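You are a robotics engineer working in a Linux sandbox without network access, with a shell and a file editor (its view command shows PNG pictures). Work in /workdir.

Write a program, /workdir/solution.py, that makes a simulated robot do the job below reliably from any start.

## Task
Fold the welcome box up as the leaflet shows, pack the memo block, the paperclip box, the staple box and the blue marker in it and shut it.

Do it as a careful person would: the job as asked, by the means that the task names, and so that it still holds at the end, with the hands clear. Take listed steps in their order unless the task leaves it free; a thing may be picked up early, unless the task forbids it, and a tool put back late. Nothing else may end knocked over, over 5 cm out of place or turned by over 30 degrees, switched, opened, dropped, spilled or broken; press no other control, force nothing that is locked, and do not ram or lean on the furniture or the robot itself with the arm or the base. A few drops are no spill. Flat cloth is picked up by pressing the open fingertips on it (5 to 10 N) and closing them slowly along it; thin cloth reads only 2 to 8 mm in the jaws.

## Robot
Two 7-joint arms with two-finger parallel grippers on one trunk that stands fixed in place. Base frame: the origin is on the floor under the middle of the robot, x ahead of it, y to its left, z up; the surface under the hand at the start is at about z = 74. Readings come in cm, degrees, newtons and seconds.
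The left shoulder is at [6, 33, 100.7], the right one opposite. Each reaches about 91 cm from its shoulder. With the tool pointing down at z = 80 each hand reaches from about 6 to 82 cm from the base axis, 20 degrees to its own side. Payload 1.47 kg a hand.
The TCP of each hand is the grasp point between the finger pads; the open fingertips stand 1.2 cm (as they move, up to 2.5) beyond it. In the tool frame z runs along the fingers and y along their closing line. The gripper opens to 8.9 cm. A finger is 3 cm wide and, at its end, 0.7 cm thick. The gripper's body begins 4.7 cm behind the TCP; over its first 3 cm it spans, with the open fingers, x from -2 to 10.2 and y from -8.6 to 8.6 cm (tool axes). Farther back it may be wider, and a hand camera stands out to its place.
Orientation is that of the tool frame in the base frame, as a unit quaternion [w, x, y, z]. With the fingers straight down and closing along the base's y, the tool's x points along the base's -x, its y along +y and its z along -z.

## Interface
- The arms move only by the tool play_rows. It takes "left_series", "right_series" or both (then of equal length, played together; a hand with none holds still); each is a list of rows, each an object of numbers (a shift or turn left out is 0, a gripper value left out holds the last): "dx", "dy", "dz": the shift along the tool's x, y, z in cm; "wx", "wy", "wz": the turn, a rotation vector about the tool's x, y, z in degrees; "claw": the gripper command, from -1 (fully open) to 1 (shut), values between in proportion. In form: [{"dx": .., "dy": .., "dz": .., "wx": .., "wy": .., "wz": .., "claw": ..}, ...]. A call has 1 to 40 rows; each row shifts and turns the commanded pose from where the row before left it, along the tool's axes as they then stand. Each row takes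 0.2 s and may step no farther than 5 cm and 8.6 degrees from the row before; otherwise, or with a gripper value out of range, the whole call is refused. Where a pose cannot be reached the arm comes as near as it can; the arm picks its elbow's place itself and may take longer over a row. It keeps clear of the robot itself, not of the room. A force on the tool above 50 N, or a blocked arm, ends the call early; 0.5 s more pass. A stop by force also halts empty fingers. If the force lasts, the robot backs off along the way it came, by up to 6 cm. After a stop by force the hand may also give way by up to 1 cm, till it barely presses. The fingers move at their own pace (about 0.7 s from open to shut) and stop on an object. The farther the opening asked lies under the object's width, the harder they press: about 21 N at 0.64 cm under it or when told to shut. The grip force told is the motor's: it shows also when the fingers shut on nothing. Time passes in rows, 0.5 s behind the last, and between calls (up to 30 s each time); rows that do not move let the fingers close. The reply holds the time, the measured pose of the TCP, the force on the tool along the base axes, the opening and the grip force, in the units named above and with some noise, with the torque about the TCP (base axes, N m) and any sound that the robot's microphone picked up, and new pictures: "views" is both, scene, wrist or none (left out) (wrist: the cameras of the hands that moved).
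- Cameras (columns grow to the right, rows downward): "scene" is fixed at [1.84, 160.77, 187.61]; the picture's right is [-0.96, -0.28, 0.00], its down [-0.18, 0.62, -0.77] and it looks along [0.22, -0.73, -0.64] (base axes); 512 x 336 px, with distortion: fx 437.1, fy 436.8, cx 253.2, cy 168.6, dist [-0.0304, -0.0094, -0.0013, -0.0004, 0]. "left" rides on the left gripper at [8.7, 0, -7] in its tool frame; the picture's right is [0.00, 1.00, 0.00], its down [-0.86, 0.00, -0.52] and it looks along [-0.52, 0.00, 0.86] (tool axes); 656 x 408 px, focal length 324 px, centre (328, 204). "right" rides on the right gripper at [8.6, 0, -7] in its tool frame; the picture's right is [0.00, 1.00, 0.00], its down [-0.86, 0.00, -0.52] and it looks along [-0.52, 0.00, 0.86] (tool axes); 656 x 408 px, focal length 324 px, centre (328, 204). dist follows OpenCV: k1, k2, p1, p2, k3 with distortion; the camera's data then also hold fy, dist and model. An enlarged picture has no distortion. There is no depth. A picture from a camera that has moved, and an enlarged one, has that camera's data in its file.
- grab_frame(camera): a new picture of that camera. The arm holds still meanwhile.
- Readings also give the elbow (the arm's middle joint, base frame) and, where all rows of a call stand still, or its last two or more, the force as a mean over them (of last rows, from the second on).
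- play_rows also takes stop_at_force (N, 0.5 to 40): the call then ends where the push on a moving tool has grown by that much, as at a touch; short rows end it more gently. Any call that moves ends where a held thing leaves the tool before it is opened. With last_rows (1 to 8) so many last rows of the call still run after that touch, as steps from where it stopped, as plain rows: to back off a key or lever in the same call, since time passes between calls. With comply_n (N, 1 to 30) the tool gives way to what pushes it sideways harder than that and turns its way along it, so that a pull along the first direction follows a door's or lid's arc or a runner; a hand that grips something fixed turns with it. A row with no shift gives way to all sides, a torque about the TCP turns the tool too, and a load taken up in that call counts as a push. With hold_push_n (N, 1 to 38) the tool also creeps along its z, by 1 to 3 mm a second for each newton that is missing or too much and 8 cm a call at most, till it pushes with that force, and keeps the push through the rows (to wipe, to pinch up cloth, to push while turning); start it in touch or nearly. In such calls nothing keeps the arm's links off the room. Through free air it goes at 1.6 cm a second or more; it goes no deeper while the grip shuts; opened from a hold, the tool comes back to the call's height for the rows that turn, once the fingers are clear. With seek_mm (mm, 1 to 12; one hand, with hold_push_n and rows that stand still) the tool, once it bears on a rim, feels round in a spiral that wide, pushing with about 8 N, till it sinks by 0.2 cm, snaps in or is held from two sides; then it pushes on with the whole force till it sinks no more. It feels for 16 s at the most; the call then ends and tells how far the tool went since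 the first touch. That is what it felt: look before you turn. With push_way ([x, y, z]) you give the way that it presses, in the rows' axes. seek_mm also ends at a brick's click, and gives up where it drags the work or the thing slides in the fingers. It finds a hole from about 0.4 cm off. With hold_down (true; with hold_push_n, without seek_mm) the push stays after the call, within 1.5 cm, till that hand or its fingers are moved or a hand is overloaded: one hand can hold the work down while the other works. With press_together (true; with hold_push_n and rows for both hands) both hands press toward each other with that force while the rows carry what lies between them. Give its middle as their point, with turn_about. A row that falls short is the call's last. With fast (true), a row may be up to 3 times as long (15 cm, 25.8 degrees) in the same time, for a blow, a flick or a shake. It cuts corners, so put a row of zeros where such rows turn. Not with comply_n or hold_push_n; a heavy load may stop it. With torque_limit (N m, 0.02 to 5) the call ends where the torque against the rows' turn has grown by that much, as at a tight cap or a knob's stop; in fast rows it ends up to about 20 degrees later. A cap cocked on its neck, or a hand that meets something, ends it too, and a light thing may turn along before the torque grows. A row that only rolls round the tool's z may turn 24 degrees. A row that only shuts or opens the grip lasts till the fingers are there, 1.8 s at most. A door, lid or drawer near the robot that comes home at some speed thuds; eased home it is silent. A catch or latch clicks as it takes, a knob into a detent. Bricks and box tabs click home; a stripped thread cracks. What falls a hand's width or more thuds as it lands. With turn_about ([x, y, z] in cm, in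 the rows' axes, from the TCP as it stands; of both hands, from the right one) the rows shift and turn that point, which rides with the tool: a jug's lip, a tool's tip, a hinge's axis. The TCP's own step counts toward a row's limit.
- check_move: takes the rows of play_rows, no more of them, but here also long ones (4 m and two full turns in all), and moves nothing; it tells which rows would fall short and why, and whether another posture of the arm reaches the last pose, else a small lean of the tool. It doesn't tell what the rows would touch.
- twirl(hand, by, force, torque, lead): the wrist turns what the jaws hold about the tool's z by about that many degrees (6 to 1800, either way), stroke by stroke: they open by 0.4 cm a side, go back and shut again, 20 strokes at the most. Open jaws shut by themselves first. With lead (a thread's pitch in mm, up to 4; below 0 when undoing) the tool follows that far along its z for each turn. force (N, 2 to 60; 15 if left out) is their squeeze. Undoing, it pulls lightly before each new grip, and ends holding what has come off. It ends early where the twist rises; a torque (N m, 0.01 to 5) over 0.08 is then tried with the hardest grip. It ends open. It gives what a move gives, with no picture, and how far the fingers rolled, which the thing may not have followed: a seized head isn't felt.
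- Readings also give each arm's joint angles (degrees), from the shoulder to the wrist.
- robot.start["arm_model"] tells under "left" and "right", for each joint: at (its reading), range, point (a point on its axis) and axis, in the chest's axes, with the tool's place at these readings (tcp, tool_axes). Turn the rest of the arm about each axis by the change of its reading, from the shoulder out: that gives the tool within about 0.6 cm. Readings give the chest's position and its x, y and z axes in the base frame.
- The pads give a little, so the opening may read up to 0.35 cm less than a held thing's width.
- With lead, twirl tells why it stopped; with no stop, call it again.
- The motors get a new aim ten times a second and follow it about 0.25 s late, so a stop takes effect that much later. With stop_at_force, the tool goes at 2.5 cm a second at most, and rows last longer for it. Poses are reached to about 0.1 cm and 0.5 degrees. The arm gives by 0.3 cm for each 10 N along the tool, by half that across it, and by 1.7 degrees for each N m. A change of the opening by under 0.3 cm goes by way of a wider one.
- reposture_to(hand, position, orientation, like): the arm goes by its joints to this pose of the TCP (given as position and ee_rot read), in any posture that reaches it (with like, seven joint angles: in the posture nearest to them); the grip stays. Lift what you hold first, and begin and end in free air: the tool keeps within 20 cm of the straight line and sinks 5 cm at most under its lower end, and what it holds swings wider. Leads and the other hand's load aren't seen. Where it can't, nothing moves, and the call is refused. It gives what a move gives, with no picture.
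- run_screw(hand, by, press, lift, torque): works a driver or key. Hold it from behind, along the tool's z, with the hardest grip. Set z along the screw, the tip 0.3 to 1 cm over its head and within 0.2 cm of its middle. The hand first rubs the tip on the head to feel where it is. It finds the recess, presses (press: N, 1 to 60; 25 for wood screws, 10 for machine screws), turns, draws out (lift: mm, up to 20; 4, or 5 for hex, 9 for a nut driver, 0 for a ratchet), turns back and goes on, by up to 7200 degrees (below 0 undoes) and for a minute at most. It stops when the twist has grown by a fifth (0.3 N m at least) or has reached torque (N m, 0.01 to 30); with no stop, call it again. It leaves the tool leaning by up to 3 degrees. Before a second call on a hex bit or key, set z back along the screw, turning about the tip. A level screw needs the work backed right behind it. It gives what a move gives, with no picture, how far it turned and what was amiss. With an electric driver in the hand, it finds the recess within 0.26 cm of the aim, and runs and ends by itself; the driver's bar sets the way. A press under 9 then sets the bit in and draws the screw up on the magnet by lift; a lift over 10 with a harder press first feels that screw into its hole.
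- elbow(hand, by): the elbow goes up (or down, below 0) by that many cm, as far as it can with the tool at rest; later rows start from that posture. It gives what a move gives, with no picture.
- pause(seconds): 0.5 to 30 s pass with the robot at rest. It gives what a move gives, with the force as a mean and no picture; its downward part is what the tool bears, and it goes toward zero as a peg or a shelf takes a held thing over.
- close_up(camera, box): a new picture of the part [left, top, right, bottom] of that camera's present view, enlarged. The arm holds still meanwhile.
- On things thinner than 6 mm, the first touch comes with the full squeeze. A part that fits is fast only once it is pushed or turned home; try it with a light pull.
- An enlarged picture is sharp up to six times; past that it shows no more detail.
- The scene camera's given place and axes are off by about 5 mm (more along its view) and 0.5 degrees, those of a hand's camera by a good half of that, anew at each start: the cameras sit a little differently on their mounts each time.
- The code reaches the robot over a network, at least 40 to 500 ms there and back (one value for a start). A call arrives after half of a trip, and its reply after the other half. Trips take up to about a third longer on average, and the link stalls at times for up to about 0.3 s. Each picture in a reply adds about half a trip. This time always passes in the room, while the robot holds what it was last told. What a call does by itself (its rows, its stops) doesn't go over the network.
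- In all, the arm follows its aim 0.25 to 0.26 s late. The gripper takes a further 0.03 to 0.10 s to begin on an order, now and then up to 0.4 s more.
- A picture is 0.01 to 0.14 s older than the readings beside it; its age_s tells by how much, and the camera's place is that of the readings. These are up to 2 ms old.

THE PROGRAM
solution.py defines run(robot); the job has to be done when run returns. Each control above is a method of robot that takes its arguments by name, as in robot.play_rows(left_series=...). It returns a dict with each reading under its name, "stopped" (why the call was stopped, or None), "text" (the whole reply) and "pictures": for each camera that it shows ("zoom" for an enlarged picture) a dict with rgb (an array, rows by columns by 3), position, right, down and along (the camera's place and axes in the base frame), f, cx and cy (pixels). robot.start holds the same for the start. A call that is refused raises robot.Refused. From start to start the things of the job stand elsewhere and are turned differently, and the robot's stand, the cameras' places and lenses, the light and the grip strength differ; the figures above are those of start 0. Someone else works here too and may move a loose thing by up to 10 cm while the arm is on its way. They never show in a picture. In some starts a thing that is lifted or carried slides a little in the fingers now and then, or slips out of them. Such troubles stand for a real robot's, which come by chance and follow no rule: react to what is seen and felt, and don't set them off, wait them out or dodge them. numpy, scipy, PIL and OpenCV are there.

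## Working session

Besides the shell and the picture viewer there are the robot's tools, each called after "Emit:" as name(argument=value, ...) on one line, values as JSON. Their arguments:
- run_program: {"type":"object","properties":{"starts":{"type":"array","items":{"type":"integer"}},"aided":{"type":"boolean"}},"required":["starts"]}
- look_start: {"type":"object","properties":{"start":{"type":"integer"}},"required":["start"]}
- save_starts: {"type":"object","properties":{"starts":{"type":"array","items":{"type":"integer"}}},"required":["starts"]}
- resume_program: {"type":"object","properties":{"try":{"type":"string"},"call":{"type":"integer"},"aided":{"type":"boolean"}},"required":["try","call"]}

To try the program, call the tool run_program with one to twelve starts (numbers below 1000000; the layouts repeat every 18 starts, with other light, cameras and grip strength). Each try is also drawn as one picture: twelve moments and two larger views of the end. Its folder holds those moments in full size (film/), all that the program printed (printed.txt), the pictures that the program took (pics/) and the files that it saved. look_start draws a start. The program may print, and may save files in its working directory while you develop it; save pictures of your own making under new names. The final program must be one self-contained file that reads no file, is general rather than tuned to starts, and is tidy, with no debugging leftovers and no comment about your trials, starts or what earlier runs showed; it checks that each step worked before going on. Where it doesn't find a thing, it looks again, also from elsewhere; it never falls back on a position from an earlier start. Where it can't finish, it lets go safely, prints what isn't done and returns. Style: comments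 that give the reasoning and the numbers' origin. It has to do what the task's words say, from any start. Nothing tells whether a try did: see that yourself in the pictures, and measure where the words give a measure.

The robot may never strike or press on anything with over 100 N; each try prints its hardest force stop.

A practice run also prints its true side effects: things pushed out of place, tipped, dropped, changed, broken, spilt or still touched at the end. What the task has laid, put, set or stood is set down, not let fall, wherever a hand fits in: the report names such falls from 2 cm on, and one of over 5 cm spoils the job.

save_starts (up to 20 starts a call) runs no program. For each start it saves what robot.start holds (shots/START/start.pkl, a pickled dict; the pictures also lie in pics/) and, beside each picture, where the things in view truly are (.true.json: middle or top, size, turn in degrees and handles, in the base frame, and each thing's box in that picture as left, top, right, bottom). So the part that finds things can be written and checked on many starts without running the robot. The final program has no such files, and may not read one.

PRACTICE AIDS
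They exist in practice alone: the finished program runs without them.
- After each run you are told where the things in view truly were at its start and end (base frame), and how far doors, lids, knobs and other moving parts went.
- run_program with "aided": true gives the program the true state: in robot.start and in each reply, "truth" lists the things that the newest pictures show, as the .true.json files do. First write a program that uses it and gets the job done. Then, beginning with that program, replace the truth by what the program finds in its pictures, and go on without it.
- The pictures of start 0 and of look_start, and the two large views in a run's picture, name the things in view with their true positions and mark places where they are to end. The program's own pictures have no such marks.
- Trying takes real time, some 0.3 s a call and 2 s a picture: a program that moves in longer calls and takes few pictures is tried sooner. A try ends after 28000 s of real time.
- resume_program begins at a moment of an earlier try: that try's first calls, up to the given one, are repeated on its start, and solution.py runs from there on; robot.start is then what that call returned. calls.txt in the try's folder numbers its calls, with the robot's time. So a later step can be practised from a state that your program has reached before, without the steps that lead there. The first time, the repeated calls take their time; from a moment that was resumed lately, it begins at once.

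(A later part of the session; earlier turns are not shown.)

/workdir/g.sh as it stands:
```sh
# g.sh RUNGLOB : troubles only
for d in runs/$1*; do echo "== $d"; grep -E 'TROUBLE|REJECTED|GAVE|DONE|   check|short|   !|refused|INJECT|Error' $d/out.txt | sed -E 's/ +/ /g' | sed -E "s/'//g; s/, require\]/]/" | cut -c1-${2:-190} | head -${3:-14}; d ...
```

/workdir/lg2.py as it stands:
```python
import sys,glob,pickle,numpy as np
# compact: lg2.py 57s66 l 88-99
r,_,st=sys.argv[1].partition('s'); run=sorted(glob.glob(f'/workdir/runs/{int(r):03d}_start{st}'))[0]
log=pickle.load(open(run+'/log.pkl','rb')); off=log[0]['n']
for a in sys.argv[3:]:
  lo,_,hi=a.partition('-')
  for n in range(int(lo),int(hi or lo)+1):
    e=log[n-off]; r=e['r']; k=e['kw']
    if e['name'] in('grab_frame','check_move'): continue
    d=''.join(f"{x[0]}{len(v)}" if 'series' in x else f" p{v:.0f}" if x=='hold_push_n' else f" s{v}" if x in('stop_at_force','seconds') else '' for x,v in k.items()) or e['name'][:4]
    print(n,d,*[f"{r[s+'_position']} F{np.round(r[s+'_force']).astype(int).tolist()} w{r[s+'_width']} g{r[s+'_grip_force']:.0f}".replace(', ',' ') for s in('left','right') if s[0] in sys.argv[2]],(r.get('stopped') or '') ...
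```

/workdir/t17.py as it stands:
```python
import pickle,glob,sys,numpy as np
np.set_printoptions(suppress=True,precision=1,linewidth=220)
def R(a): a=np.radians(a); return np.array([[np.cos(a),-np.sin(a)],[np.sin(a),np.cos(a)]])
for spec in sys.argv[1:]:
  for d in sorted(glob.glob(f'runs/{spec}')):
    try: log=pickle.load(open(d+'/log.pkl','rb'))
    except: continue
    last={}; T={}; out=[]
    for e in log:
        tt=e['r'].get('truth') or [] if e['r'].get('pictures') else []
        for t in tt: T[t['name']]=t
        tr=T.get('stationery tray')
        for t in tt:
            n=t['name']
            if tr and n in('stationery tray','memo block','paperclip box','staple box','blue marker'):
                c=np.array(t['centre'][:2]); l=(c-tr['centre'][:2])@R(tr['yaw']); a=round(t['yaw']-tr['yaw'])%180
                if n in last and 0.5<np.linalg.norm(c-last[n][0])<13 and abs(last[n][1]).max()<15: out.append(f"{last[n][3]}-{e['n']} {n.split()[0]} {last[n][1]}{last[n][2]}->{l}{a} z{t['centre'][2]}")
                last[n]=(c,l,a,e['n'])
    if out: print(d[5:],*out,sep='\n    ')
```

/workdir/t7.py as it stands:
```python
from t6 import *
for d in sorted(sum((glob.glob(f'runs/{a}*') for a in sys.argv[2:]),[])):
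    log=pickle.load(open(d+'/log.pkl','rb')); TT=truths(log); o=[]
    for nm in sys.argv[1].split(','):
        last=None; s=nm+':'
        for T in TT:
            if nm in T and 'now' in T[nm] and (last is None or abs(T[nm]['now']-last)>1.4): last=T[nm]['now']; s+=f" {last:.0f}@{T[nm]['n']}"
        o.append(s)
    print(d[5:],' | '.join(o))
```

Emit:
run_program(starts=[66,58,72,73,74,78,82,86,88,89], aided=true)

```text
start 66: the program ran to its end; ended at 936 s after 537 calls; force stops 0; side effects: none; picture: runs/060_start66/film.png
truly, at the start (base frame, cm): welcome box middle [48.9, 20.3, 74.1], turned -8.0 degrees; memo block middle [57.3, -15.0, 75.3], turned -172.0 degrees; welcome box inside top [48.9, 20.5, 74.3], turned -8.0 degrees; paperclip box middle [66.9, -17.1, 75.4], turned 104.0 degrees; staple box middle [65.0, -9.7, 75.3], turned 97.0 degrees; blue marker middle [48.8, -16.9, 75.3], turned 13.0 degrees; welcome box front wall middle [47.3, 8.7, 74.1], turned to -0.0 degrees (shut 90.0, open 0.0); welcome box wall top middle [47.0, 5.8, 74.1], turned to -0.0 degrees (shut 90.0, open 0.0); welcome box inner wall middle [46.6, 3.0, 74.1], turned to -0.0 degrees (shut 90.0, open 0.0); welcome box left front ear middle [35.2, 10.3, 74.1], turned to -0.0 degrees (shut 90.0, open 0.0); welcome box left side middle [36.8, 21.9, 74.1], turned to 0.0 degrees (shut 90.0, open 0.0); welcome box right front ear middle [59.4, 7.0, 74.1], turned to -0.0 degrees (shut 90.0, open 0.0); welcome box right side middle [61.0, 18.7, 74.1], turned to 0.0 degrees (shut 90.0, open 0.0); blue marker cap middle [47.8, -12.2, 75.3], turned 13.0 degrees; welcome box back wall middle [50.4, 31.9, 74.1], turned to -0.0 degrees (shut 90.0, open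 0.0); welcome box left back ear middle [38.3, 33.5, 74.1], turned to 0.0 degrees (shut 90.0, open 0.0)
truly, at the end (base frame, cm): welcome box middle [46.5, 18.6, 74.1], turned 21.0 degrees; welcome box wall top middle [49.7, 10.3, 79.3], turned to 83.7 degrees (shut 90.0, open 0.0); welcome box lid flap middle [49.4, 11.1, 78.1], turned to 89.7 degrees (shut 90.0, open 0.0); welcome box front wall middle [49.8, 10.0, 76.7], turned to 89.5 degrees (shut 90.0, open 0.0); welcome box inner wall middle [49.6, 10.7, 76.8], turned to 95.5 degrees (shut 90.0, open 0.0); welcome box lid middle [46.3, 19.2, 79.7], turned to 89.3 degrees (shut 90.0, open 0.0); welcome box back wall middle [43.2, 27.2, 76.7], turned to 87.5 degrees (shut 90.0, open 0.0); stationery tray middle [57.8, -14.9, 74.7], turned 100.0 degrees; welcome box left lid wing middle [38.1, 15.6, 77.8], turned to 98.5 degrees (shut 90.0, open 0.0); welcome box left side middle [37.5, 15.1, 76.7], turned to 89.7 degrees (shut 90.0, open 0.0); welcome box right side middle [55.5, 22.0, 76.7], turned to 89.9 degrees (shut 90.0, open 0.0); welcome box leaflet middle [75.1, 23.2, 87.3], turned -94.0 degrees
truly, parts that move: welcome box front wall turns from 90 (shut) to 0 (open) degrees: -0 at the start, -0 to 90.7 on the way, 89.5 at the end; welcome box wall top turns from 90 (shut) to 0 (open) degrees: -0 at the start, -0 to 97.5 on the way, 83.7 at the end; welcome box inner wall turns from 90 (shut) to 0 (open) degrees: -0 at the start, -0 to 99.6 on the way, 95.5 at the end; welcome box left front ear turns from 90 (shut) to 0 (open) degrees: -0 at the start, -29.6 to 159.7 on the way, 89.6 at the end; welcome box left side turns from 90 (shut) to 0 (open) degrees: 0 at the start, 0 to 147.2 on the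 way, 89.7 at the end; welcome box right front ear turns from 90 (shut) to 0 (open) degrees: -0 at the start, -56.7 to 159.7 on the way, 89.6 at the end; welcome box right side turns from 90 (shut) to 0 (open) degrees: 0 at the start, 0 to 154.1 on the way, 89.9 at the end; welcome box back wall turns from 90 (shut) to 0 (open) degrees: -0 at the start, -0.2 to 90.8 on the way, 87.5 at the end
done

start 58: the program ran to its end; ended at 1010 s after 579 calls; force stops 0; side effects: none; picture: runs/060_start58/film.png
truly, at the start (base frame, cm): welcome box middle [45.8, 22.1, 74.1], turned 10.0 degrees; memo block middle [57.9, -16.5, 75.3], turned -82.0 degrees; welcome box inside top [45.8, 22.2, 74.3], turned 10.0 degrees; paperclip box middle [60.1, -7.0, 75.4], turned -166.0 degrees; staple box middle [52.7, -8.8, 75.3], turned -173.0 degrees; blue marker middle [59.8, -25.1, 75.3], turned 102.0 degrees; welcome box front wall middle [47.8, 10.5, 74.1], turned to -0.0 degrees (shut 90.0, open 0.0); welcome box wall top middle [48.3, 7.7, 74.1], turned to -0.0 degrees (shut 90.0, open 0.0); welcome box left front ear middle [35.8, 8.4, 74.1], turned to -0.0 degrees (shut 90.0, open 0.0); welcome box left side middle [33.8, 20.0, 74.1], turned to 0.0 degrees (shut 90.0, open 0.0); blue marker cap middle [55.1, -26.1, 75.3], turned 102.0 degrees; welcome box inner wall middle [48.8, 4.9, 74.1], turned to -0.0 degrees (shut 90.0, open 0.0); stationery tray middle [57.8, -16.0, 74.7], turned -170.0 degrees; welcome box right front ear middle [59.8, 12.5, 74.1], turned to -0.0 degrees (shut 90.0, open 0.0); welcome box right side middle [57.9, 24.1, 74.1], turned to 0.0 degrees (shut 90.0, open 0.0); welcome box back wall middle [43.8, 33.6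, 74.1], turned to -0.0 degrees (shut 90.0, open 0.0)
truly, at the end (base frame, cm): welcome box middle [41.6, 22.2, 74.1], turned 17.0 degrees; memo block middle [56.0, -18.1, 75.3], turned -75.0 degrees; welcome box inside top [41.6, 22.4, 74.3], turned 17.0 degrees; paperclip box middle [37.3, 18.6, 75.3], turned -162.0 degrees; staple box middle [53.0, -10.4, 75.3], turned -173.0 degrees; blue marker middle [41.0, 27.4, 75.2], turned 108.0 degrees; welcome box lid flap middle [33.6, 47.8, 88.9], turned to 75.1 degrees (shut 90.0, open 0.0); welcome box right lid wing middle [44.3, 43.6, 83.8], turned to 97.7 degrees (shut 90.0, open 0.0); welcome box lid middle [35.5, 41.7, 82.0], turned to -0.9 degrees (shut 90.0, open 0.0); welcome box wall top middle [44.2, 13.7, 79.2], turned to 91.0 degrees (shut 90.0, open 0.0); welcome box left lid wing middle [27.2, 38.2, 83.9], turned to 96.9 degrees (shut 90.0, open 0.0); welcome box front wall middle [44.3, 13.4, 76.7], turned to 89.4 degrees (shut 90.0, open 0.0); welcome box inner wall middle [44.1, 14.1, 76.7], turned to 88.2 degrees (shut 90.0, open 0.0); welcome box left side middle [32.4, 19.3, 76.7], turned to 89.7 degrees (shut 90.0, open 0.0); welcome box right back ear middle [45.5, 32.6, 76.7], turned to 91.5 degrees (shut 90.0, open 0.0); welcome box back wall middle [38.2, 32.9, 75.6], turned to 35.5 degrees (shut 90.0, open 0.0)
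truly, parts that move: welcome box front wall turns from 90 (shut) to 0 (open) degrees: -0 at the start, -0 to 90.7 on the way, 89.4 at the end; welcome box wall top turns from 90 (shut) to 0 (open) degrees: -0 at the start, -0 to 97.6 on the way, 91 at the end; welcome box left front ear turns from 90 (shut) to 0 (open) degrees: -0 at the start, -30.3 to 160.1 on the way, 89.6 at the end; welcome box left side turns from 90 (shut) to 0 (open) degrees: 0 at the start, 0 to 147.3 on the way, 89.7 at the end; welcome box inner wall turns from 90 (shut) to 0 (open) degrees: -0 at the start, -0 to 109.9 on the way, 88.2 at the end; welcome box right front ear turns from 90 (shut) to 0 (open) degrees: -0 at the start, -52 to 160.4 on the way, 89.6 at the end; welcome box right side turns from 90 (shut) to 0 (open) degrees: 0 at the start, 0 to 152.8 on the way, 90.7 at the end; welcome box back wall turns from 90 (shut) to 0 (open) degrees: -0 at the start, -0.1 to 90.5 on the way, 35.5 at the end
Trouble: a finger has landed on the memo block or on a neighbour.
Trouble: a finger has landed on the memo block or on a neighbour.
Trouble: a finger has landed on the staple box or on a neighbour.
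Trouble: a finger has landed on the staple box or on a neighbour.
Trouble: a finger has landed on the memo block or on a neighbour.
Trouble: a finger has landed on the memo block or on a neighbour.
Trouble: a finger has landed on the staple box or on a neighbour.
Trouble: the staple box can't be gripped where it lies.
Not done: pack the four things

start 72: the program ran to its end; ended at 988 s after 514 calls; force stops 0; side effects: none; picture: runs/060_start72/film.png
truly, at the start (base frame, cm): welcome box middle [38.1, 29.9, 74.1], turned 23.0 degrees; memo block middle [45.4, -11.5, 75.3], turned -31.0 degrees; welcome box inside top [38.1, 30.0, 74.3], turned 23.0 degrees; paperclip box middle [39.4, -3.8, 75.4], turned -115.0 degrees; staple box middle [36.1, -10.7, 75.3], turned -122.0 degrees; blue marker middle [53.2, -15.4, 75.3], turned 153.0 degrees; green plug middle [61.1, -34.6, 74.6], turned 0.0 degrees; black plug middle [57.2, -36.8, 74.6], turned 0.0 degrees; welcome box front wall middle [42.7, 19.1, 74.1], turned to -0.0 degrees (shut 90.0, open 0.0); welcome box wall top middle [43.8, 16.4, 74.1], turned to -0.0 degrees (shut 90.0, open 0.0); welcome box inner wall middle [45.0, 13.8, 74.1], turned to -0.0 degrees (shut 90.0, open 0.0); welcome box left front ear middle [31.5, 14.3, 74.1], turned to -0.0 degrees (shut 90.0, open 0.0); welcome box left side middle [26.9, 25.1, 74.1], turned to 0.0 degrees (shut 90.0, open 0.0); welcome box right front ear middle [54.0, 23.8, 74.1], turned to -0.0 degrees (shut 90.0, open 0.0); welcome box right side middle [49.4, 34.6, 74.1], turned to 0.0 degrees (shut 90.0, open 0.0); welcome box back wall middle [33.6, 40.7, 74.1], turned to -0.0 degrees (shut 90.0, open 0.0)
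truly, at the end (base frame, cm): welcome box wall top middle [37.8, 17.9, 79.2], turned to 91.5 degrees (shut 90.0, open 0.0); welcome box lid flap middle [37.5, 18.6, 77.3], turned to 87.8 degrees (shut 90.0, open 0.0); welcome box front wall middle [37.9, 17.6, 76.7], turned to 89.4 degrees (shut 90.0, open 0.0); welcome box lid middle [34.7, 26.9, 79.3], turned to 91.8 degrees (shut 90.0, open 0.0); welcome box left side middle [25.8, 23.0, 76.7], turned to 89.6 degrees (shut 90.0, open 0.0); stationery tray middle [44.9, -11.2, 74.7], turned -119.0 degrees; welcome box right side middle [43.9, 29.4, 76.7], turned to 91.2 degrees (shut 90.0, open 0.0); welcome box back wall middle [31.8, 35.0, 76.7], turned to 87.6 degrees (shut 90.0, open 0.0)
truly, parts that move: welcome box front wall turns from 90 (shut) to 0 (open) degrees: -0 at the start, -0 to 90.6 on the way, 89.4 at the end; welcome box wall top turns from 90 (shut) to 0 (open) degrees: -0 at the start, -0 to 98.4 on the way, 91.5 at the end; welcome box inner wall turns from 90 (shut) to 0 (open) degrees: -0 at the start, -0 to 109.8 on the way, 87.7 at the end; welcome box left front ear turns from 90 (shut) to 0 (open) degrees: -0 at the start, -27.9 to 159.8 on the way, 89.6 at the end; welcome box left side turns from 90 (shut) to 0 (open) degrees: 0 at the start, 0 to 146.8 on the way, 89.6 at the end; welcome box right front ear turns from 90 (shut) to 0 (open) degrees: -0 at the start, -57.8 to 158 on the way, 89.6 at the end; welcome box right side turns from 90 (shut) to 0 (open) degrees: 0 at the start, 0 to 154.5 on the way, 91.2 at the end; welcome box back wall turns from 90 (shut) to 0 (open) degrees: -0 at the start, -0.2 to 90.8 on the way, 87.6 at the end
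done

start 73: the program ran to its end; ended at 981 s after 538 calls; force stops 0; side effects: none; picture: runs/060_start73/film.png
truly, at the start (base frame, cm): welcome box middle [45.7, 18.2, 74.1], turned 3.0 degrees; memo block middle [55.0, -18.9, 75.3], turned -18.0 degrees; welcome box inside top [45.7, 18.4, 74.3], turned 3.0 degrees; paperclip box middle [47.4, -12.8, 75.4], turned -102.0 degrees; staple box middle [45.8, -20.2, 75.3], turned -109.0 degrees; blue marker middle [63.5, -20.9, 75.3], turned 166.0 degrees; stationery tray middle [54.5, -18.8, 74.7], turned -106.0 degrees; blue marker cap middle [62.3, -25.6, 75.3], turned 167.0 degrees; blue plug middle [58.3, -37.8, 74.6], turned 0.0 degrees; welcome box front wall middle [46.3, 6.5, 74.1], turned to -0.0 degrees (shut 90.0, open 0.0); welcome box left side middle [33.5, 17.6, 74.1], turned to 0.0 degrees (shut 90.0, open 0.0); welcome box wall top middle [46.4, 3.6, 74.1], turned to -0.0 degrees (shut 90.0, open 0.0); welcome box left front ear middle [34.1, 5.9, 74.1], turned to -0.0 degrees (shut 90.0, open 0.0); black plug middle [62.2, -41.8, 74.6], turned 0.0 degrees; welcome box back wall middle [45.1, 29.9, 74.1], turned to -0.0 degrees (shut 90.0, open 0.0); welcome box right side middle [57.9, 18.8, 74.1], turned to 0.0 degrees (shut 90.0, open 0.0)
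truly, at the end (base frame, cm): welcome box wall top middle [45.1, 12.0, 79.2], turned to 91.6 degrees (shut 90.0, open 0.0); welcome box lid flap middle [44.9, 12.9, 77.4], turned to 88.0 degrees (shut 90.0, open 0.0); welcome box front wall middle [45.2, 11.7, 76.7], turned to 89.4 degrees (shut 90.0, open 0.0); welcome box inner wall middle [45.0, 12.4, 76.7], turned to 87.6 degrees (shut 90.0, open 0.0); welcome box lid middle [43.1, 21.4, 79.4], turned to 91.5 degrees (shut 90.0, open 0.0); welcome box back wall middle [41.2, 29.7, 76.7], turned to 87.5 degrees (shut 90.0, open 0.0); welcome box left side middle [33.8, 18.6, 76.7], turned to 89.7 degrees (shut 90.0, open 0.0); welcome box right side middle [52.6, 22.8, 76.7], turned to 90.0 degrees (shut 90.0, open 0.0); stationery tray middle [54.5, -18.8, 74.7], turned -106.0 degrees; welcome box leaflet middle [72.0, 28.9, 87.3], turned -93.0 degrees
truly, parts that move: welcome box front wall turns from 90 (shut) to 0 (open) degrees: -0 at the start, -0 to 90.9 on the way, 89.4 at the end; welcome box left side turns from 90 (shut) to 0 (open) degrees: 0 at the start, 0 to 146.7 on the way, 89.7 at the end; welcome box wall top turns from 90 (shut) to 0 (open) degrees: -0 at the start, -0 to 97.4 on the way, 91.6 at the end; welcome box left front ear turns from 90 (shut) to 0 (open) degrees: -0 at the start, -27.9 to 159.3 on the way, 89.6 at the end; welcome box back wall turns from 90 (shut) to 0 (open) degrees: -0 at the start, -0 to 90.6 on the way, 87.5 at the end; welcome box right side turns from 90 (shut) to 0 (open) degrees: 0 at the start, 0 to 153.3 on the way, 90 at the end; welcome box inner wall turns from 90 (shut) to 0 (open) degrees: -0 at the start, -0 to 109.8 on the way, 87.6 at the end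; welcome box right front ear turns from 90 (shut) to 0 (open) degrees: -0 at the start, -53.9 to 160.1 on the way, 89.6 at the end
done

start 74: the program ran to its end; ended at 907 s after 513 calls; force stops 0; side effects: none; picture: runs/060_start74/film.png
truly, at the start (base frame, cm): welcome box middle [40.1, 21.3, 74.1], turned -7.0 degrees; memo block middle [44.8, -14.9, 75.3], turned -27.0 degrees; welcome box inside top [40.2, 21.5, 74.3], turned -7.0 degrees; paperclip box middle [38.2, -7.7, 75.4], turned -111.0 degrees; staple box middle [35.5, -14.8, 75.3], turned -118.0 degrees; blue marker middle [53.0, -18.2, 75.3], turned 158.0 degrees; stationery tray middle [44.4, -14.7, 74.7], turned -115.0 degrees; blue marker cap middle [51.1, -22.6, 75.3], turned 158.0 degrees; welcome box inner wall middle [38.1, 4.0, 74.1], turned to -0.0 degrees (shut 90.0, open 0.0); welcome box wall top middle [38.4, 6.8, 74.1], turned to -0.0 degrees (shut 90.0, open 0.0); welcome box right front ear middle [50.9, 8.2, 74.1], turned to -0.0 degrees (shut 90.0, open 0.0); welcome box right side middle [52.3, 19.9, 74.1], turned to 0.0 degrees (shut 90.0, open 0.0); welcome box front wall middle [38.8, 9.7, 74.1], turned to -0.0 degrees (shut 90.0, open 0.0); blue plug middle [53.3, -37.8, 74.6], turned 0.0 degrees; welcome box back wall middle [41.5, 33.0, 74.1], turned to -0.0 degrees (shut 90.0, open 0.0); welcome box left side middle [28.0, 22.8, 74.1], turned to 0.0 degrees (shut 90.0, open 0.0)
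truly, at the end (base frame, cm): welcome box wall top middle [40.2, 13.0, 79.2], turned to 90.7 degrees (shut 90.0, open 0.0); welcome box lid flap middle [40.1, 13.8, 77.6], turned to 88.6 degrees (shut 90.0, open 0.0); welcome box front wall middle [40.2, 12.7, 76.7], turned to 89.4 degrees (shut 90.0, open 0.0); welcome box inner wall middle [40.1, 13.4, 76.7], turned to 88.5 degrees (shut 90.0, open 0.0); welcome box lid middle [39.1, 22.5, 79.5], turned to 90.8 degrees (shut 90.0, open 0.0); welcome box left lid wing middle [30.3, 21.1, 77.5], turned to 97.4 degrees (shut 90.0, open 0.0); welcome box back wall middle [38.1, 31.0, 76.7], turned to 87.5 degrees (shut 90.0, open 0.0); welcome box right side middle [48.8, 22.9, 76.7], turned to 89.8 degrees (shut 90.0, open 0.0); stationery tray middle [44.4, -14.7, 74.7], turned -115.0 degrees; welcome box left side middle [29.6, 20.7, 76.7], turned to 89.9 degrees (shut 90.0, open 0.0); welcome box leaflet middle [69.9, 21.6, 87.3], turned -90.0 degrees
truly, parts that move: welcome box inner wall turns from 90 (shut) to 0 (open) degrees: -0 at the start, -0 to 110.1 on the way, 88.5 at the end; welcome box wall top turns from 90 (shut) to 0 (open) degrees: -0 at the start, -0 to 97.6 on the way, 90.7 at the end; welcome box right front ear turns from 90 (shut) to 0 (open) degrees: -0 at the start, -58.7 to 159.3 on the way, 89.6 at the end; welcome box right side turns from 90 (shut) to 0 (open) degrees: 0 at the start, 0 to 154.7 on the way, 89.8 at the end; welcome box front wall turns from 90 (shut) to 0 (open) degrees: -0 at the start, -0 to 90.7 on the way, 89.4 at the end; welcome box back wall turns from 90 (shut) to 0 (open) degrees: -0 at the start, -0 to 90.8 on the way, 87.5 at the end; welcome box left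 side turns from 90 (shut) to 0 (open) degrees: 0 at the start, 0 to 149.5 on the way, 89.9 at the end; welcome box right back ear turns from 90 (shut) to 0 (open) degrees: 0 at the start, -58.6 to 160.1 on the way, 90.8 at the end
done

start 78: the program ran to its end; ended at 920 s after 521 calls; force stops 0; side effects: none; picture: runs/060_start78/film.png
truly, at the start (base frame, cm): welcome box middle [45.5, 6.1, 74.1], turned 15.0 degrees; memo block middle [51.8, -34.4, 75.3], turned -83.0 degrees; welcome box inside top [45.5, 6.2, 74.3], turned 15.0 degrees; paperclip box middle [54.1, -24.9, 75.4], turned -167.0 degrees; staple box middle [46.7, -26.6, 75.3], turned -174.0 degrees; blue marker middle [53.6, -43.0, 75.3], turned 102.0 degrees; blue marker cap middle [48.9, -43.9, 75.3], turned 102.0 degrees; stationery tray middle [51.7, -33.9, 74.7], turned -171.0 degrees; welcome box left side middle [33.7, 2.9, 74.1], turned to 0.0 degrees (shut 90.0, open 0.0); welcome box left front ear middle [36.8, -8.4, 74.1], turned to -0.0 degrees (shut 90.0, open 0.0); welcome box front wall middle [48.6, -5.3, 74.1], turned to -0.0 degrees (shut 90.0, open 0.0); welcome box left back ear middle [30.8, 14.2, 74.1], turned to 0.0 degrees (shut 90.0, open 0.0); welcome box wall top middle [49.3, -8.1, 74.1], turned to -0.0 degrees (shut 90.0, open 0.0); welcome box back wall middle [42.5, 17.4, 74.1], turned to -0.0 degrees (shut 90.0, open 0.0); welcome box inner wall middle [50.0, -10.8, 74.1], turned to -0.0 degrees (shut 90.0, open 0.0); blue plug middle [58.3, -52.8, 74.6], turned 0.0 degrees
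truly, at the end (base frame, cm): welcome box middle [39.4, 23.0, 74.1], turned 16.0 degrees; welcome box wall top middle [41.9, 14.5, 79.3], turned to 89.7 degrees (shut 90.0, open 0.0); welcome box lid flap middle [41.7, 15.3, 77.6], turned to 88.5 degrees (shut 90.0, open 0.0); welcome box front wall middle [42.0, 14.2, 76.7], turned to 89.4 degrees (shut 90.0, open 0.0); welcome box lid middle [39.2, 23.7, 79.5], turned to 91.0 degrees (shut 90.0, open 0.0); welcome box left lid wing middle [30.7, 20.9, 77.5], turned to 96.2 degrees (shut 90.0, open 0.0); welcome box back wall middle [36.9, 31.9, 76.7], turned to 87.4 degrees (shut 90.0, open 0.0); welcome box left side middle [30.2, 20.4, 76.7], turned to 89.5 degrees (shut 90.0, open 0.0); welcome box right side middle [48.7, 25.7, 76.7], turned to 89.9 degrees (shut 90.0, open 0.0); welcome box leaflet middle [74.7, -1.5, 87.3], turned -87.0 degrees
truly, parts that move: welcome box left side turns from 90 (shut) to 0 (open) degrees: 0 at the start, 0 to 147.3 on the way, 89.5 at the end; welcome box left front ear turns from 90 (shut) to 0 (open) degrees: -0 at the start, -28.7 to 160.1 on the way, 89.6 at the end; welcome box front wall turns from 90 (shut) to 0 (open) degrees: -0 at the start, -0 to 90.7 on the way, 89.4 at the end; welcome box left back ear turns from 90 (shut) to 0 (open) degrees: 0 at the start, -28.7 to 161 on the way, 89.4 at the end; welcome box wall top turns from 90 (shut) to 0 (open) degrees: -0 at the start, -0 to 97.4 on the way, 89.7 at the end; welcome box back wall turns from 90 (shut) to 0 (open) degrees: -0 at the start, -0.4 to 90.8 on the way, 87.4 at the end; welcome box inner wall turns from 90 (shut) to 0 (open) degrees: -0 at the start, -0 to 109.3 on the way, 89.5 at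 the end; welcome box right side turns from 90 (shut) to 0 (open) degrees: 0 at the start, 0 to 154.8 on the way, 89.9 at the end
done

start 82: the program ran to its end; ended at 926 s after 530 calls; force stops 0; side effects: none; picture: runs/060_start82/film.png
truly, at the start (base frame, cm): welcome box middle [40.9, 15.9, 74.1], turned -6.0 degrees; memo block middle [54.2, -22.8, 75.3], turned 159.0 degrees; welcome box inside top [40.9, 16.1, 74.3], turned -6.0 degrees; paperclip box middle [61.4, -29.3, 75.4], turned 75.0 degrees; staple box middle [63.5, -22.0, 75.3], turned 68.0 degrees; blue marker middle [45.8, -20.3, 75.3], turned -17.0 degrees; blue marker cap middle [47.2, -15.7, 75.3], turned -17.0 degrees; stationery tray middle [54.7, -22.9, 74.7], turned 71.0 degrees; welcome box front wall middle [39.7, 4.2, 74.1], turned to -0.0 degrees (shut 90.0, open 0.0); welcome box left side middle [28.7, 17.1, 74.1], turned to 0.0 degrees (shut 90.0, open 0.0); welcome box wall top middle [39.4, 1.4, 74.1], turned to -0.0 degrees (shut 90.0, open 0.0); welcome box left front ear middle [27.6, 5.4, 74.1], turned to -0.0 degrees (shut 90.0, open 0.0); welcome box inner wall middle [39.2, -1.4, 74.1], turned to -0.0 degrees (shut 90.0, open 0.0); blue plug middle [53.3, -42.8, 74.6], turned 0.0 degrees; welcome box back wall middle [42.0, 27.6, 74.1], turned to -0.0 degrees (shut 90.0, open 0.0); welcome box right side middle [53.0, 14.7, 74.1], turned to 0.0 degrees (shut 90.0, open 0.0)
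truly, at the end (base frame, cm): welcome box middle [39.5, 23.3, 74.1], turned 15.0 degrees; welcome box wall top middle [41.8, 14.8, 79.2], turned to 90.6 degrees (shut 90.0, open 0.0); welcome box lid flap middle [41.6, 15.6, 77.3], turned to 87.6 degrees (shut 90.0, open 0.0); welcome box front wall middle [41.9, 14.5, 76.7], turned to 89.4 degrees (shut 90.0, open 0.0); welcome box inner wall middle [41.7, 15.2, 76.7], turned to 88.6 degrees (shut 90.0, open 0.0); welcome box lid middle [39.3, 24.0, 79.3], turned to 92.0 degrees (shut 90.0, open 0.0); welcome box leaflet middle [67.3, 18.1, 87.3], turned -96.0 degrees; welcome box back wall middle [37.1, 32.3, 76.7], turned to 87.5 degrees (shut 90.0, open 0.0); welcome box left side middle [30.2, 20.8, 76.7], turned to 89.7 degrees (shut 90.0, open 0.0); welcome box right side middle [48.9, 25.8, 76.7], turned to 89.7 degrees (shut 90.0, open 0.0); stationery tray middle [54.7, -22.9, 74.7], turned 71.0 degrees
truly, parts that move: welcome box front wall turns from 90 (shut) to 0 (open) degrees: -0 at the start, -0 to 90.7 on the way, 89.4 at the end; welcome box left side turns from 90 (shut) to 0 (open) degrees: 0 at the start, 0 to 146.9 on the way, 89.7 at the end; welcome box wall top turns from 90 (shut) to 0 (open) degrees: -0 at the start, -0 to 97.5 on the way, 90.6 at the end; welcome box left front ear turns from 90 (shut) to 0 (open) degrees: -0 at the start, -28.3 to 159.7 on the way, 89.6 at the end; welcome box inner wall turns from 90 (shut) to 0 (open) degrees: -0 at the start, -0 to 109.6 on the way, 88.6 at the end; welcome box back wall turns from 90 (shut) to 0 (open) degrees: -0 at the start, -0 to 90.7 on the way, 87.5 at the end; welcome box right side turns from 90 (shut) to 0 (open) degrees: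 0 at the start, 0 to 152.1 on the way, 89.7 at the end; welcome box left back ear turns from 90 (shut) to 0 (open) degrees: 0 at the start, -28.2 to 158.8 on the way, 89.4 at the end
done

start 86: the program ran to its end; ended at 1096 s after 523 calls; force stops 0; side effects: none; picture: runs/060_start86/film.png
truly, at the start (base frame, cm): welcome box middle [45.5, 22.4, 74.1], turned -11.0 degrees; memo block middle [44.7, -31.7, 75.3], turned 103.0 degrees; welcome box inside top [45.5, 22.6, 74.3], turned -11.0 degrees; paperclip box middle [43.3, -41.3, 75.4], turned 19.0 degrees; staple box middle [50.6, -38.9, 75.3], turned 12.0 degrees; blue marker middle [42.1, -23.3, 75.3], turned -73.0 degrees; welcome box wall top middle [42.8, 8.0, 74.1], turned to -0.0 degrees (shut 90.0, open 0.0); welcome box front wall middle [43.3, 10.9, 74.1], turned to -0.0 degrees (shut 90.0, open 0.0); welcome box inner wall middle [42.2, 5.3, 74.1], turned to -0.0 degrees (shut 90.0, open 0.0); welcome box right front ear middle [55.3, 8.6, 74.1], turned to -0.0 degrees (shut 90.0, open 0.0); welcome box left front ear middle [31.3, 13.1, 74.1], turned to -0.0 degrees (shut 90.0, open 0.0); welcome box right side middle [57.5, 20.1, 74.1], turned to 0.0 degrees (shut 90.0, open 0.0); welcome box left side middle [33.5, 24.7, 74.1], turned to 0.0 degrees (shut 90.0, open 0.0); blue marker cap middle [46.7, -21.9, 75.3], turned -73.0 degrees; stationery tray middle [44.9, -32.1, 74.7], turned 15.0 degrees; welcome box leaflet middle [77.8, 9.9, 87.3], turned -80.0 degrees
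truly, at the end (base frame, cm): welcome box wall top middle [47.9, 13.1, 79.3], turned to 88.2 degrees (shut 90.0, open 0.0); welcome box lid flap middle [47.6, 13.9, 77.8], turned to 89.2 degrees (shut 90.0, open 0.0); welcome box front wall middle [48.0, 12.8, 76.7], turned to 89.4 degrees (shut 90.0, open 0.0); welcome box lid middle [44.2, 21.9, 79.6], turned to 90.2 degrees (shut 90.0, open 0.0); welcome box left lid wing middle [36.2, 18.2, 77.6], turned to 100.7 degrees (shut 90.0, open 0.0); welcome box back wall middle [40.9, 29.8, 76.7], turned to 87.6 degrees (shut 90.0, open 0.0); welcome box left side middle [35.5, 17.6, 76.7], turned to 89.7 degrees (shut 90.0, open 0.0); welcome box right side middle [53.4, 25.0, 76.7], turned to 89.2 degrees (shut 90.0, open 0.0); welcome box leaflet middle [77.8, 9.9, 87.3], turned -80.0 degrees
truly, parts that move: welcome box wall top turns from 90 (shut) to 0 (open) degrees: -0 at the start, -0 to 98 on the way, 88.2 at the end; welcome box front wall turns from 90 (shut) to 0 (open) degrees: -0 at the start, -0 to 90.7 on the way, 89.4 at the end; welcome box inner wall turns from 90 (shut) to 0 (open) degrees: -0 at the start, -0 to 107.2 on the way, 91 at the end; welcome box right front ear turns from 90 (shut) to 0 (open) degrees: -0 at the start, -27.9 to 161 on the way, 89.6 at the end; welcome box left front ear turns from 90 (shut) to 0 (open) degrees: -0 at the start, -27.9 to 160.9 on the way, 89.6 at the end; welcome box right side turns from 90 (shut) to 0 (open) degrees: 0 at the start, 0 to 146.8 on the way, 89.2 at the end; welcome box left side turns from 90 (shut) to 0 (open) degrees: 0 at the start, 0 to 146.4 on the way, 89.7 at the end; welcome box back wall turns from 90 (shut) to 0 (open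) degrees: -0 at the start, -2.3 to 90.8 on the way, 87.6 at the end
done

start 88: the program ran to its end; ended at 1058 s after 549 calls; force stops 0; side effects: none; picture: runs/060_start88/film.png
truly, at the start (base frame, cm): welcome box middle [51.0, 27.9, 74.1], turned 1.0 degrees; memo block middle [44.6, -19.8, 75.3], turned -98.0 degrees; welcome box inside top [51.0, 28.0, 74.3], turned 1.0 degrees; paperclip box middle [49.4, -11.2, 75.4], turned 178.0 degrees; staple box middle [41.7, -10.9, 75.3], turned 171.0 degrees; blue marker middle [44.1, -28.5, 75.3], turned 86.0 degrees; welcome box front wall middle [51.2, 16.1, 74.1], turned to -0.0 degrees (shut 90.0, open 0.0); welcome box wall top middle [51.2, 13.3, 74.1], turned to -0.0 degrees (shut 90.0, open 0.0); stationery tray middle [44.7, -19.3, 74.7], turned 174.0 degrees; welcome box inner wall middle [51.2, 10.4, 74.1], turned to -0.0 degrees (shut 90.0, open 0.0); welcome box right front ear middle [63.4, 16.3, 74.1], turned to -0.0 degrees (shut 90.0, open 0.0); welcome box left front ear middle [39.0, 16.0, 74.1], turned to -0.0 degrees (shut 90.0, open 0.0); welcome box right side middle [63.2, 28.0, 74.1], turned to 0.0 degrees (shut 90.0, open 0.0); blue marker cap middle [39.3, -28.2, 75.3], turned 87.0 degrees; welcome box leaflet middle [75.7, 22.3, 87.3], turned -90.0 degrees; welcome box left side middle [38.8, 27.7, 74.1], turned to 0.0 degrees (shut 90.0, open 0.0)
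truly, at the end (base frame, cm): welcome box wall top middle [49.5, 9.9, 79.3], turned to 90.5 degrees (shut 90.0, open 0.0); welcome box lid flap middle [49.3, 10.7, 77.3], turned to 87.9 degrees (shut 90.0, open 0.0); welcome box front wall middle [49.6, 9.5, 76.7], turned to 89.4 degrees (shut 90.0, open 0.0); welcome box inner wall middle [49.4, 10.2, 76.7], turned to 88.7 degrees (shut 90.0, open 0.0); welcome box lid middle [47.0, 19.1, 79.3], turned to 91.7 degrees (shut 90.0, open 0.0); welcome box back wall middle [44.8, 27.4, 76.7], turned to 87.6 degrees (shut 90.0, open 0.0); welcome box left lid wing middle [38.5, 16.4, 77.4], turned to 96.9 degrees (shut 90.0, open 0.0); stationery tray middle [44.7, -19.3, 74.7], turned 174.0 degrees; welcome box left side middle [37.9, 15.9, 76.7], turned to 89.6 degrees (shut 90.0, open 0.0); welcome box right side middle [56.5, 20.9, 76.7], turned to 89.8 degrees (shut 90.0, open 0.0); welcome box leaflet middle [75.7, 22.3, 87.3], turned -90.0 degrees
truly, parts that move: welcome box front wall turns from 90 (shut) to 0 (open) degrees: -0 at the start, -0 to 90.6 on the way, 89.4 at the end; welcome box wall top turns from 90 (shut) to 0 (open) degrees: -0 at the start, -0 to 97.4 on the way, 90.5 at the end; welcome box inner wall turns from 90 (shut) to 0 (open) degrees: -0 at the start, -0 to 109.3 on the way, 88.7 at the end; welcome box right front ear turns from 90 (shut) to 0 (open) degrees: -0 at the start, -62.2 to 158.7 on the way, 89.6 at the end; welcome box left front ear turns from 90 (shut) to 0 (open) degrees: -0 at the start, -27.1 to 160.3 on the way, 89.6 at the end; welcome box right side turns from 90 (shut) to 0 (open) degrees: 0 at the start, 0 to 155.8 on the way, 89.8 at the end; welcome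 box left side turns from 90 (shut) to 0 (open) degrees: 0 at the start, 0 to 145.9 on the way, 89.6 at the end; welcome box back wall turns from 90 (shut) to 0 (open) degrees: -0 at the start, -0.1 to 90.8 on the way, 87.6 at the end
done

start 89: the program ran to its end; ended at 1123 s after 552 calls; force stops 0; side effects: none; picture: runs/060_start89/film.png
truly, at the start (base frame, cm): welcome box middle [48.1, 29.4, 74.1], turned -7.0 degrees; memo block middle [47.8, -12.1, 75.3], turned -172.0 degrees; welcome box inside top [48.1, 29.6, 74.3], turned -7.0 degrees; paperclip box middle [57.4, -14.2, 75.4], turned 104.0 degrees; staple box middle [55.5, -6.8, 75.3], turned 97.0 degrees; blue marker middle [39.3, -14.0, 75.3], turned 13.0 degrees; stationery tray middle [48.3, -12.0, 74.7], turned 100.0 degrees; blue marker cap middle [38.3, -9.3, 75.3], turned 13.0 degrees; welcome box left front ear middle [34.5, 19.3, 74.1], turned to -0.0 degrees (shut 90.0, open 0.0); welcome box front wall middle [46.6, 17.8, 74.1], turned to -0.0 degrees (shut 90.0, open 0.0); welcome box left side middle [36.0, 31.0, 74.1], turned to 0.0 degrees (shut 90.0, open 0.0); welcome box wall top middle [46.3, 14.9, 74.1], turned to -0.0 degrees (shut 90.0, open 0.0); welcome box inner wall middle [45.9, 12.1, 74.1], turned to -0.0 degrees (shut 90.0, open 0.0); blue plug middle [58.3, -32.8, 74.6], turned 0.0 degrees; welcome box right front ear middle [58.7, 16.3, 74.1], turned to -0.0 degrees (shut 90.0, open 0.0); welcome box left back ear middle [37.5, 42.6, 74.1], turned to 0.0 degrees (shut 90.0, open 0.0)
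truly, at the end (base frame, cm): welcome box middle [41.5, 20.7, 74.1], turned -6.0 degrees; welcome box wall top middle [40.7, 11.9, 79.3], turned to 90.3 degrees (shut 90.0, open 0.0); welcome box lid flap middle [40.8, 12.7, 77.2], turned to 87.5 degrees (shut 90.0, open 0.0); welcome box front wall middle [40.6, 11.6, 76.7], turned to 89.4 degrees (shut 90.0, open 0.0); welcome box inner wall middle [40.7, 12.3, 76.7], turned to 88.9 degrees (shut 90.0, open 0.0); welcome box lid middle [41.6, 21.4, 79.3], turned to 92.1 degrees (shut 90.0, open 0.0); welcome box back wall middle [42.5, 29.9, 76.7], turned to 87.5 degrees (shut 90.0, open 0.0); stationery tray middle [48.3, -12.0, 74.7], turned 100.0 degrees; welcome box right side middle [51.2, 19.7, 76.7], turned to 89.9 degrees (shut 90.0, open 0.0); welcome box left side middle [31.9, 21.6, 76.7], turned to 89.9 degrees (shut 90.0, open 0.0); welcome box leaflet middle [73.8, 33.3, 87.3], turned -99.0 degrees
truly, parts that move: welcome box left front ear turns from 90 (shut) to 0 (open) degrees: -0 at the start, -27.9 to 159.8 on the way, 89.6 at the end; welcome box front wall turns from 90 (shut) to 0 (open) degrees: -0 at the start, -0 to 90.7 on the way, 89.4 at the end; welcome box left side turns from 90 (shut) to 0 (open) degrees: 0 at the start, 0 to 146.8 on the way, 89.9 at the end; welcome box wall top turns from 90 (shut) to 0 (open) degrees: -0 at the start, -0 to 97.5 on the way, 90.3 at the end; welcome box inner wall turns from 90 (shut) to 0 (open) degrees: -0 at the start, -0 to 109.4 on the way, 88.9 at the end; welcome box right front ear turns from 90 (shut) to 0 (open) degrees: -0 at the start, -57.1 to 159.8 on the way, 89.6 at the end; welcome box left back ear turns from 90 (shut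) to 0 (open) degrees: 0 at the start, -27.9 to 159.7 on the way, 89.5 at the end; welcome box back wall turns from 90 (shut) to 0 (open) degrees: -0 at the start, -0.2 to 90.7 on the way, 87.5 at the end
Trouble: the right arm was stopped.
done
```

```bash
cd /workdir; sh g.sh 060 170 6; python3 t17.py '060*'; python3 t22.py 060; python3 t15.py 060 | head -16; python3 t7.py "wall top,inner wall" 060_start66 060_start86 060_start72 060_start78| cut -c1-400
```

```text
== runs/060_start58
TROUBLE 412 a finger has landed on the memo block or on a neighbour | [pack_all, pack, pick]
TROUBLE 428 a finger has landed on the memo block or on a neighbour | [pack_all, pack, pick]
TROUBLE 463 a finger has landed on the staple box or on a neighbour | [pack_all, pack, pick]
TROUBLE 480 a finger has landed on the staple box or on a neighbour | [pack_all, pack, pick]
TROUBLE 519 a finger has landed on the memo block or on a neighbour | [pack_all, pack, pick]
TROUBLE 537 a finger has landed on the memo block or on a neighbour | [pack_all, pack, pick]
== runs/060_start66
DONE 537 1271
== runs/060_start72
DONE 514 1348
== runs/060_start73
DONE 538 1341
== runs/060_start74
DONE 513 1272
== runs/060_start78
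DONE 521 1270
== runs/060_start82
DONE 530 1275
== runs/060_start86
DONE 523 1422
== runs/060_start88
DONE 549 1412
== runs/060_start89
 ! 85 stopped in row 3 (right hand): the arm was blocked; the commanded pose is now the measured one
TROUBLE 85 the right arm was stopped | [fold_sides, steady, hold, move]
DONE 552 1429
060_start58
    410-419 memo [-0.   0.5]88->[ 2.5 -1. ]88 z75.3
060_58 4 
060_66 12 
060_72 0 
060_73 1 front ear 0.7@177r tip
060_74 2 
060_78 6 
060_82 10 front ear 0.8@178r cam; pack the  0.9@451r kn
060_86 14 
060_88 16 
060_89 17 
r Frad | Fz0 dz1 Fz1 adv1 adv2 dz2 Fz2 | Fend Fzend
near 10
 min  [39.28 -7.13  2.9  -0.02 -0.5   0.62  0.44  0.02  0.    7.03  0.5 ]
 mean [55.28 -4.18  4.19  0.    4.18  0.71  0.49  0.05  1.45  8.75  1.52]
 max  [65.98 -2.15  5.4   0.02  8.3   0.87  0.55  0.07  3.2  10.1   2.7 ]
far 10
 min  [43.26  7.33  3.6   0.01 -0.4   0.6   0.37  0.   -0.3   5.87 -0.9 ]
 mean [52.44  8.6   4.31  0.05  0.52  0.77  0.42  0.04  0.67  6.72 -0.16]
 max  [56.49  8.97  4.7   0.08  2.6   0.94  0.5   0.08  2.3   7.97  0.9 ]
   060_58 [51.68  8.51  4.6   0.08  0.    0.6   0.41  0.06  0.9   7.81 -0.7 ]
   060_66 [56.01  8.85  4.1   0.06  0.4   0.87  0.41  0.05  1.5   6.76 -0.4 ]
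   060_73 [53.67  8.76  4.5   0.06  2.6   0.94  0.42  0.08  1.5   6.66 -0.1 ]
   060_78 [55.21  7.33  3.6   0.06  0.9   0.74  0.5   0.06  0.    6.93  0.6 ]
   060_89 [55.89  8.9   4.7   0.05  0.5   0.88  0.41  0.05  2.3   5.9  -0.5 ]
   060_72 [43.26  8.6   4.4   0.05  0.4   0.75  0.4   0.05  0.2   6.35 -0.2 ]
   060_74 [47.66  8.59  4.1   0.04  0.5   0.68  0.44  0.05 -0.3   6.49  0.  ]
060_start66 wall top: -0@11 82@232 83@368 | inner wall: -0@11 97@232 96@383
060_start72 wall top: -0@11 94@240 92@293 | inner wall: -0@11 85@240 87@300
060_start78 wall top: -0@5 14@218 92@242 90@376 | inner wall: -0@5 88@242 89@357
060_start86 wall top: -0@11 91@223 89@353 | inner wall: -0@11 88@223 90@353
```

```bash
cd /workdir && sed -n '/fold the front wall/,/raise the back/p' runs/060_start66/out.txt | cut -c1-200; python3 lg2.py 60s66 r 214-232; sed -n '/fold the front wall/,/raise the back/p' runs/060_start72/out.txt | cut -c1-200;  python3 lg2.py 60s72 r 214-228; grep -n -A22 "def latch_front" src/job.py | tail -12; python3 t7.py "wall top" 057 056 055| sed 's/wall top: //' | awk '{printf "%s %s %s %s | ",$1,$3,$4,$5}'
```

```text
== 189 fold the front wall [384s]
198 go<raise_front<fold_front 734:0.93/167:0.98 err[-0.05 -0.12] 0.2
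214 go<fold_front 683:0.87/366:0.93 err[-0.08 -0.  ] 0.2 FW=50(49)
   * 221 heard: click, click
== 224 raise the back wall [468s]
215 r3 [47.63 4.64 79.02] F[0 0 0] w6.54 g0 
216 r13 [46.93 13.83 82.5] F[0 -1 1] w6.54 g0 
217 r20 [46.68 18.83 80.75] F[0 -1 5] w5.53 g1 
218 r12 [46.54 19.05 79.08] F[0 -1 7] w2.83 g3 
219 r8 [46.34 19.33 76.77] F[0 2 2] w3.13 g2 
220 r15 [46.44 18.31 76.8] F[1 2 0] w1.01 g1 stopped in row 15 (right hand): the held thing left the tool
221 r1 [46.55 18.34 77.02] F[-1 1 -1] w1.01 g1 
222 r2 [46.56 18.29 77.03] F[0 -2 0] w0.92 g24 
223 r2 [46.55 18.37 77.03] F[1 0 -1] w2.55 g0 
224 r5 [46.46 18.34 82.76] F[0 0 0] w0.0 g20 
225 l3 [46.48 18.44 82.79] F[0 0 1] w0.0 g20 stopped in row 3 (left hand): the held thing left the tool; 
226 l2 [46.52 18.39 82.75] F[-1 0 0] w0.0 g20 
227 l9 [46.52 18.39 82.76] F[-1 0 1] w0.0 g21 
228 repo [46.51 18.38 82.75] F[0 0 1] w0.0 g21 
229 r1 [46.45 18.15 84.95] F[0 -1 0] w0.0 g20 
231 r1 [46.51 18.43 85.12] F[0 0 -1] w3.99 g0 
== 196 fold the front wall [435s]
205 go<raise_front<fold_front 736:0.90/164:0.95 err[ 0.05 -0.14] 0.3
220 go<fold_front 662:0.84/365:0.94 err[ 0.1  -0.03] 0.4 FW=50(49)
   * 231 heard: click, click
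== 232 raise the back wall [530s]
214 r2 [38.71 16.09 90.56] F[1 1 0] w4.53 g0 
215 r5 [34.11 10.89 107.03] F[0 1 0] w4.53 g0 
217 repo [33.8 10.94 107.0] F[0 0 0] w4.53 g0 
219 r6 [39.27 14.32 88.13] F[0 0 0] w6.53 g0 
221 r3 [39.69 14.52 78.9] F[0 0 0] w6.53 g0 
222 r14 [36.16 23.49 82.46] F[0 0 1] w6.53 g0 
223 r20 [34.8 28.27 80.5] F[0 -1 4] w5.53 g1 
224 r12 [34.56 28.4 79.16] F[0 -1 7] w2.79 g4 
225 r8 [34.26 28.66 76.77] F[-2 0 5] w3.15 g1 
226 r15 [34.58 27.72 76.9] F[-2 3 2] w1.19 g6 
227 r2 [34.66 27.61 76.91] F[-3 1 1] w0.93 g28 
228 r2 [34.84 27.51 76.82] F[-1 -1 0] w2.51 g0 
258-        for u in (0, -5.3, 5.3):
259-            if self.heard.count("click") < 2:
260-                self.move(arm, *[pose_for(rim + self.box.axes @ vec(u, 0, z), R, 0) for z in (1, 0.4)])
261-                self.press(arm, -36 * UP, 12)
262-                self.shift(arm, 2.5 * UP)
263-        require("click" in self.heard, "the tabs haven't clicked home")
264-
265-    # ------------------------------------------------------------ back wall, wings and flap
266-
267-    def flap_pose(self, wall, lid, flap, opening=0.0):
268-        """The fingers across the flap from its free edge, with their tips 1.8 cm from its crease."""
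269-        F, t = self.box.posed({"back wall": wall, "lid": lid, "flap": flap}).frame("flap")
055_start19 92@309 90@347 89@560 | 055_start20    | 055_start22 28@251 30@392  | 055_start23 10@303 94@327 92@355 | 055_start26    | 055_start30 94@266 92@305  | 055_start32 94@245 92@285 91@331 | 055_start33 82@241 83@389  | 055_start39 52@269 41@307 50@354 | 055_start42 81@230 82@341  | 055_start52 38@260 34@385  | 055_start7 82@228 84@360  | 056_start20 94@284 92@322  | 056_start23 93@234 91@272  | 056_start26 8@208 94@232 92@271 | 056_start29 94@234 91@303  | 056_start31 94@232 92@272  | 056_start42 37@236 93@276 92@397 | 056_start44 92@232 91@352  | 056_start52 52@228 48@275  | 057_start54 92@240 91@278  | 057_start55 53@240 92@279 91@317 | 057_start57 94@241 92@322  | 057_start58 94@263 92@301  | 057_start60 37@237 94@275 92@355 | 057_start61 94@232 92@311  | 057_start63 93@241 92@279  | 057_start64 8@209 94@233 92@276 | 057_start66    | 057_start70 52@230 80@266 82@399 | 
```

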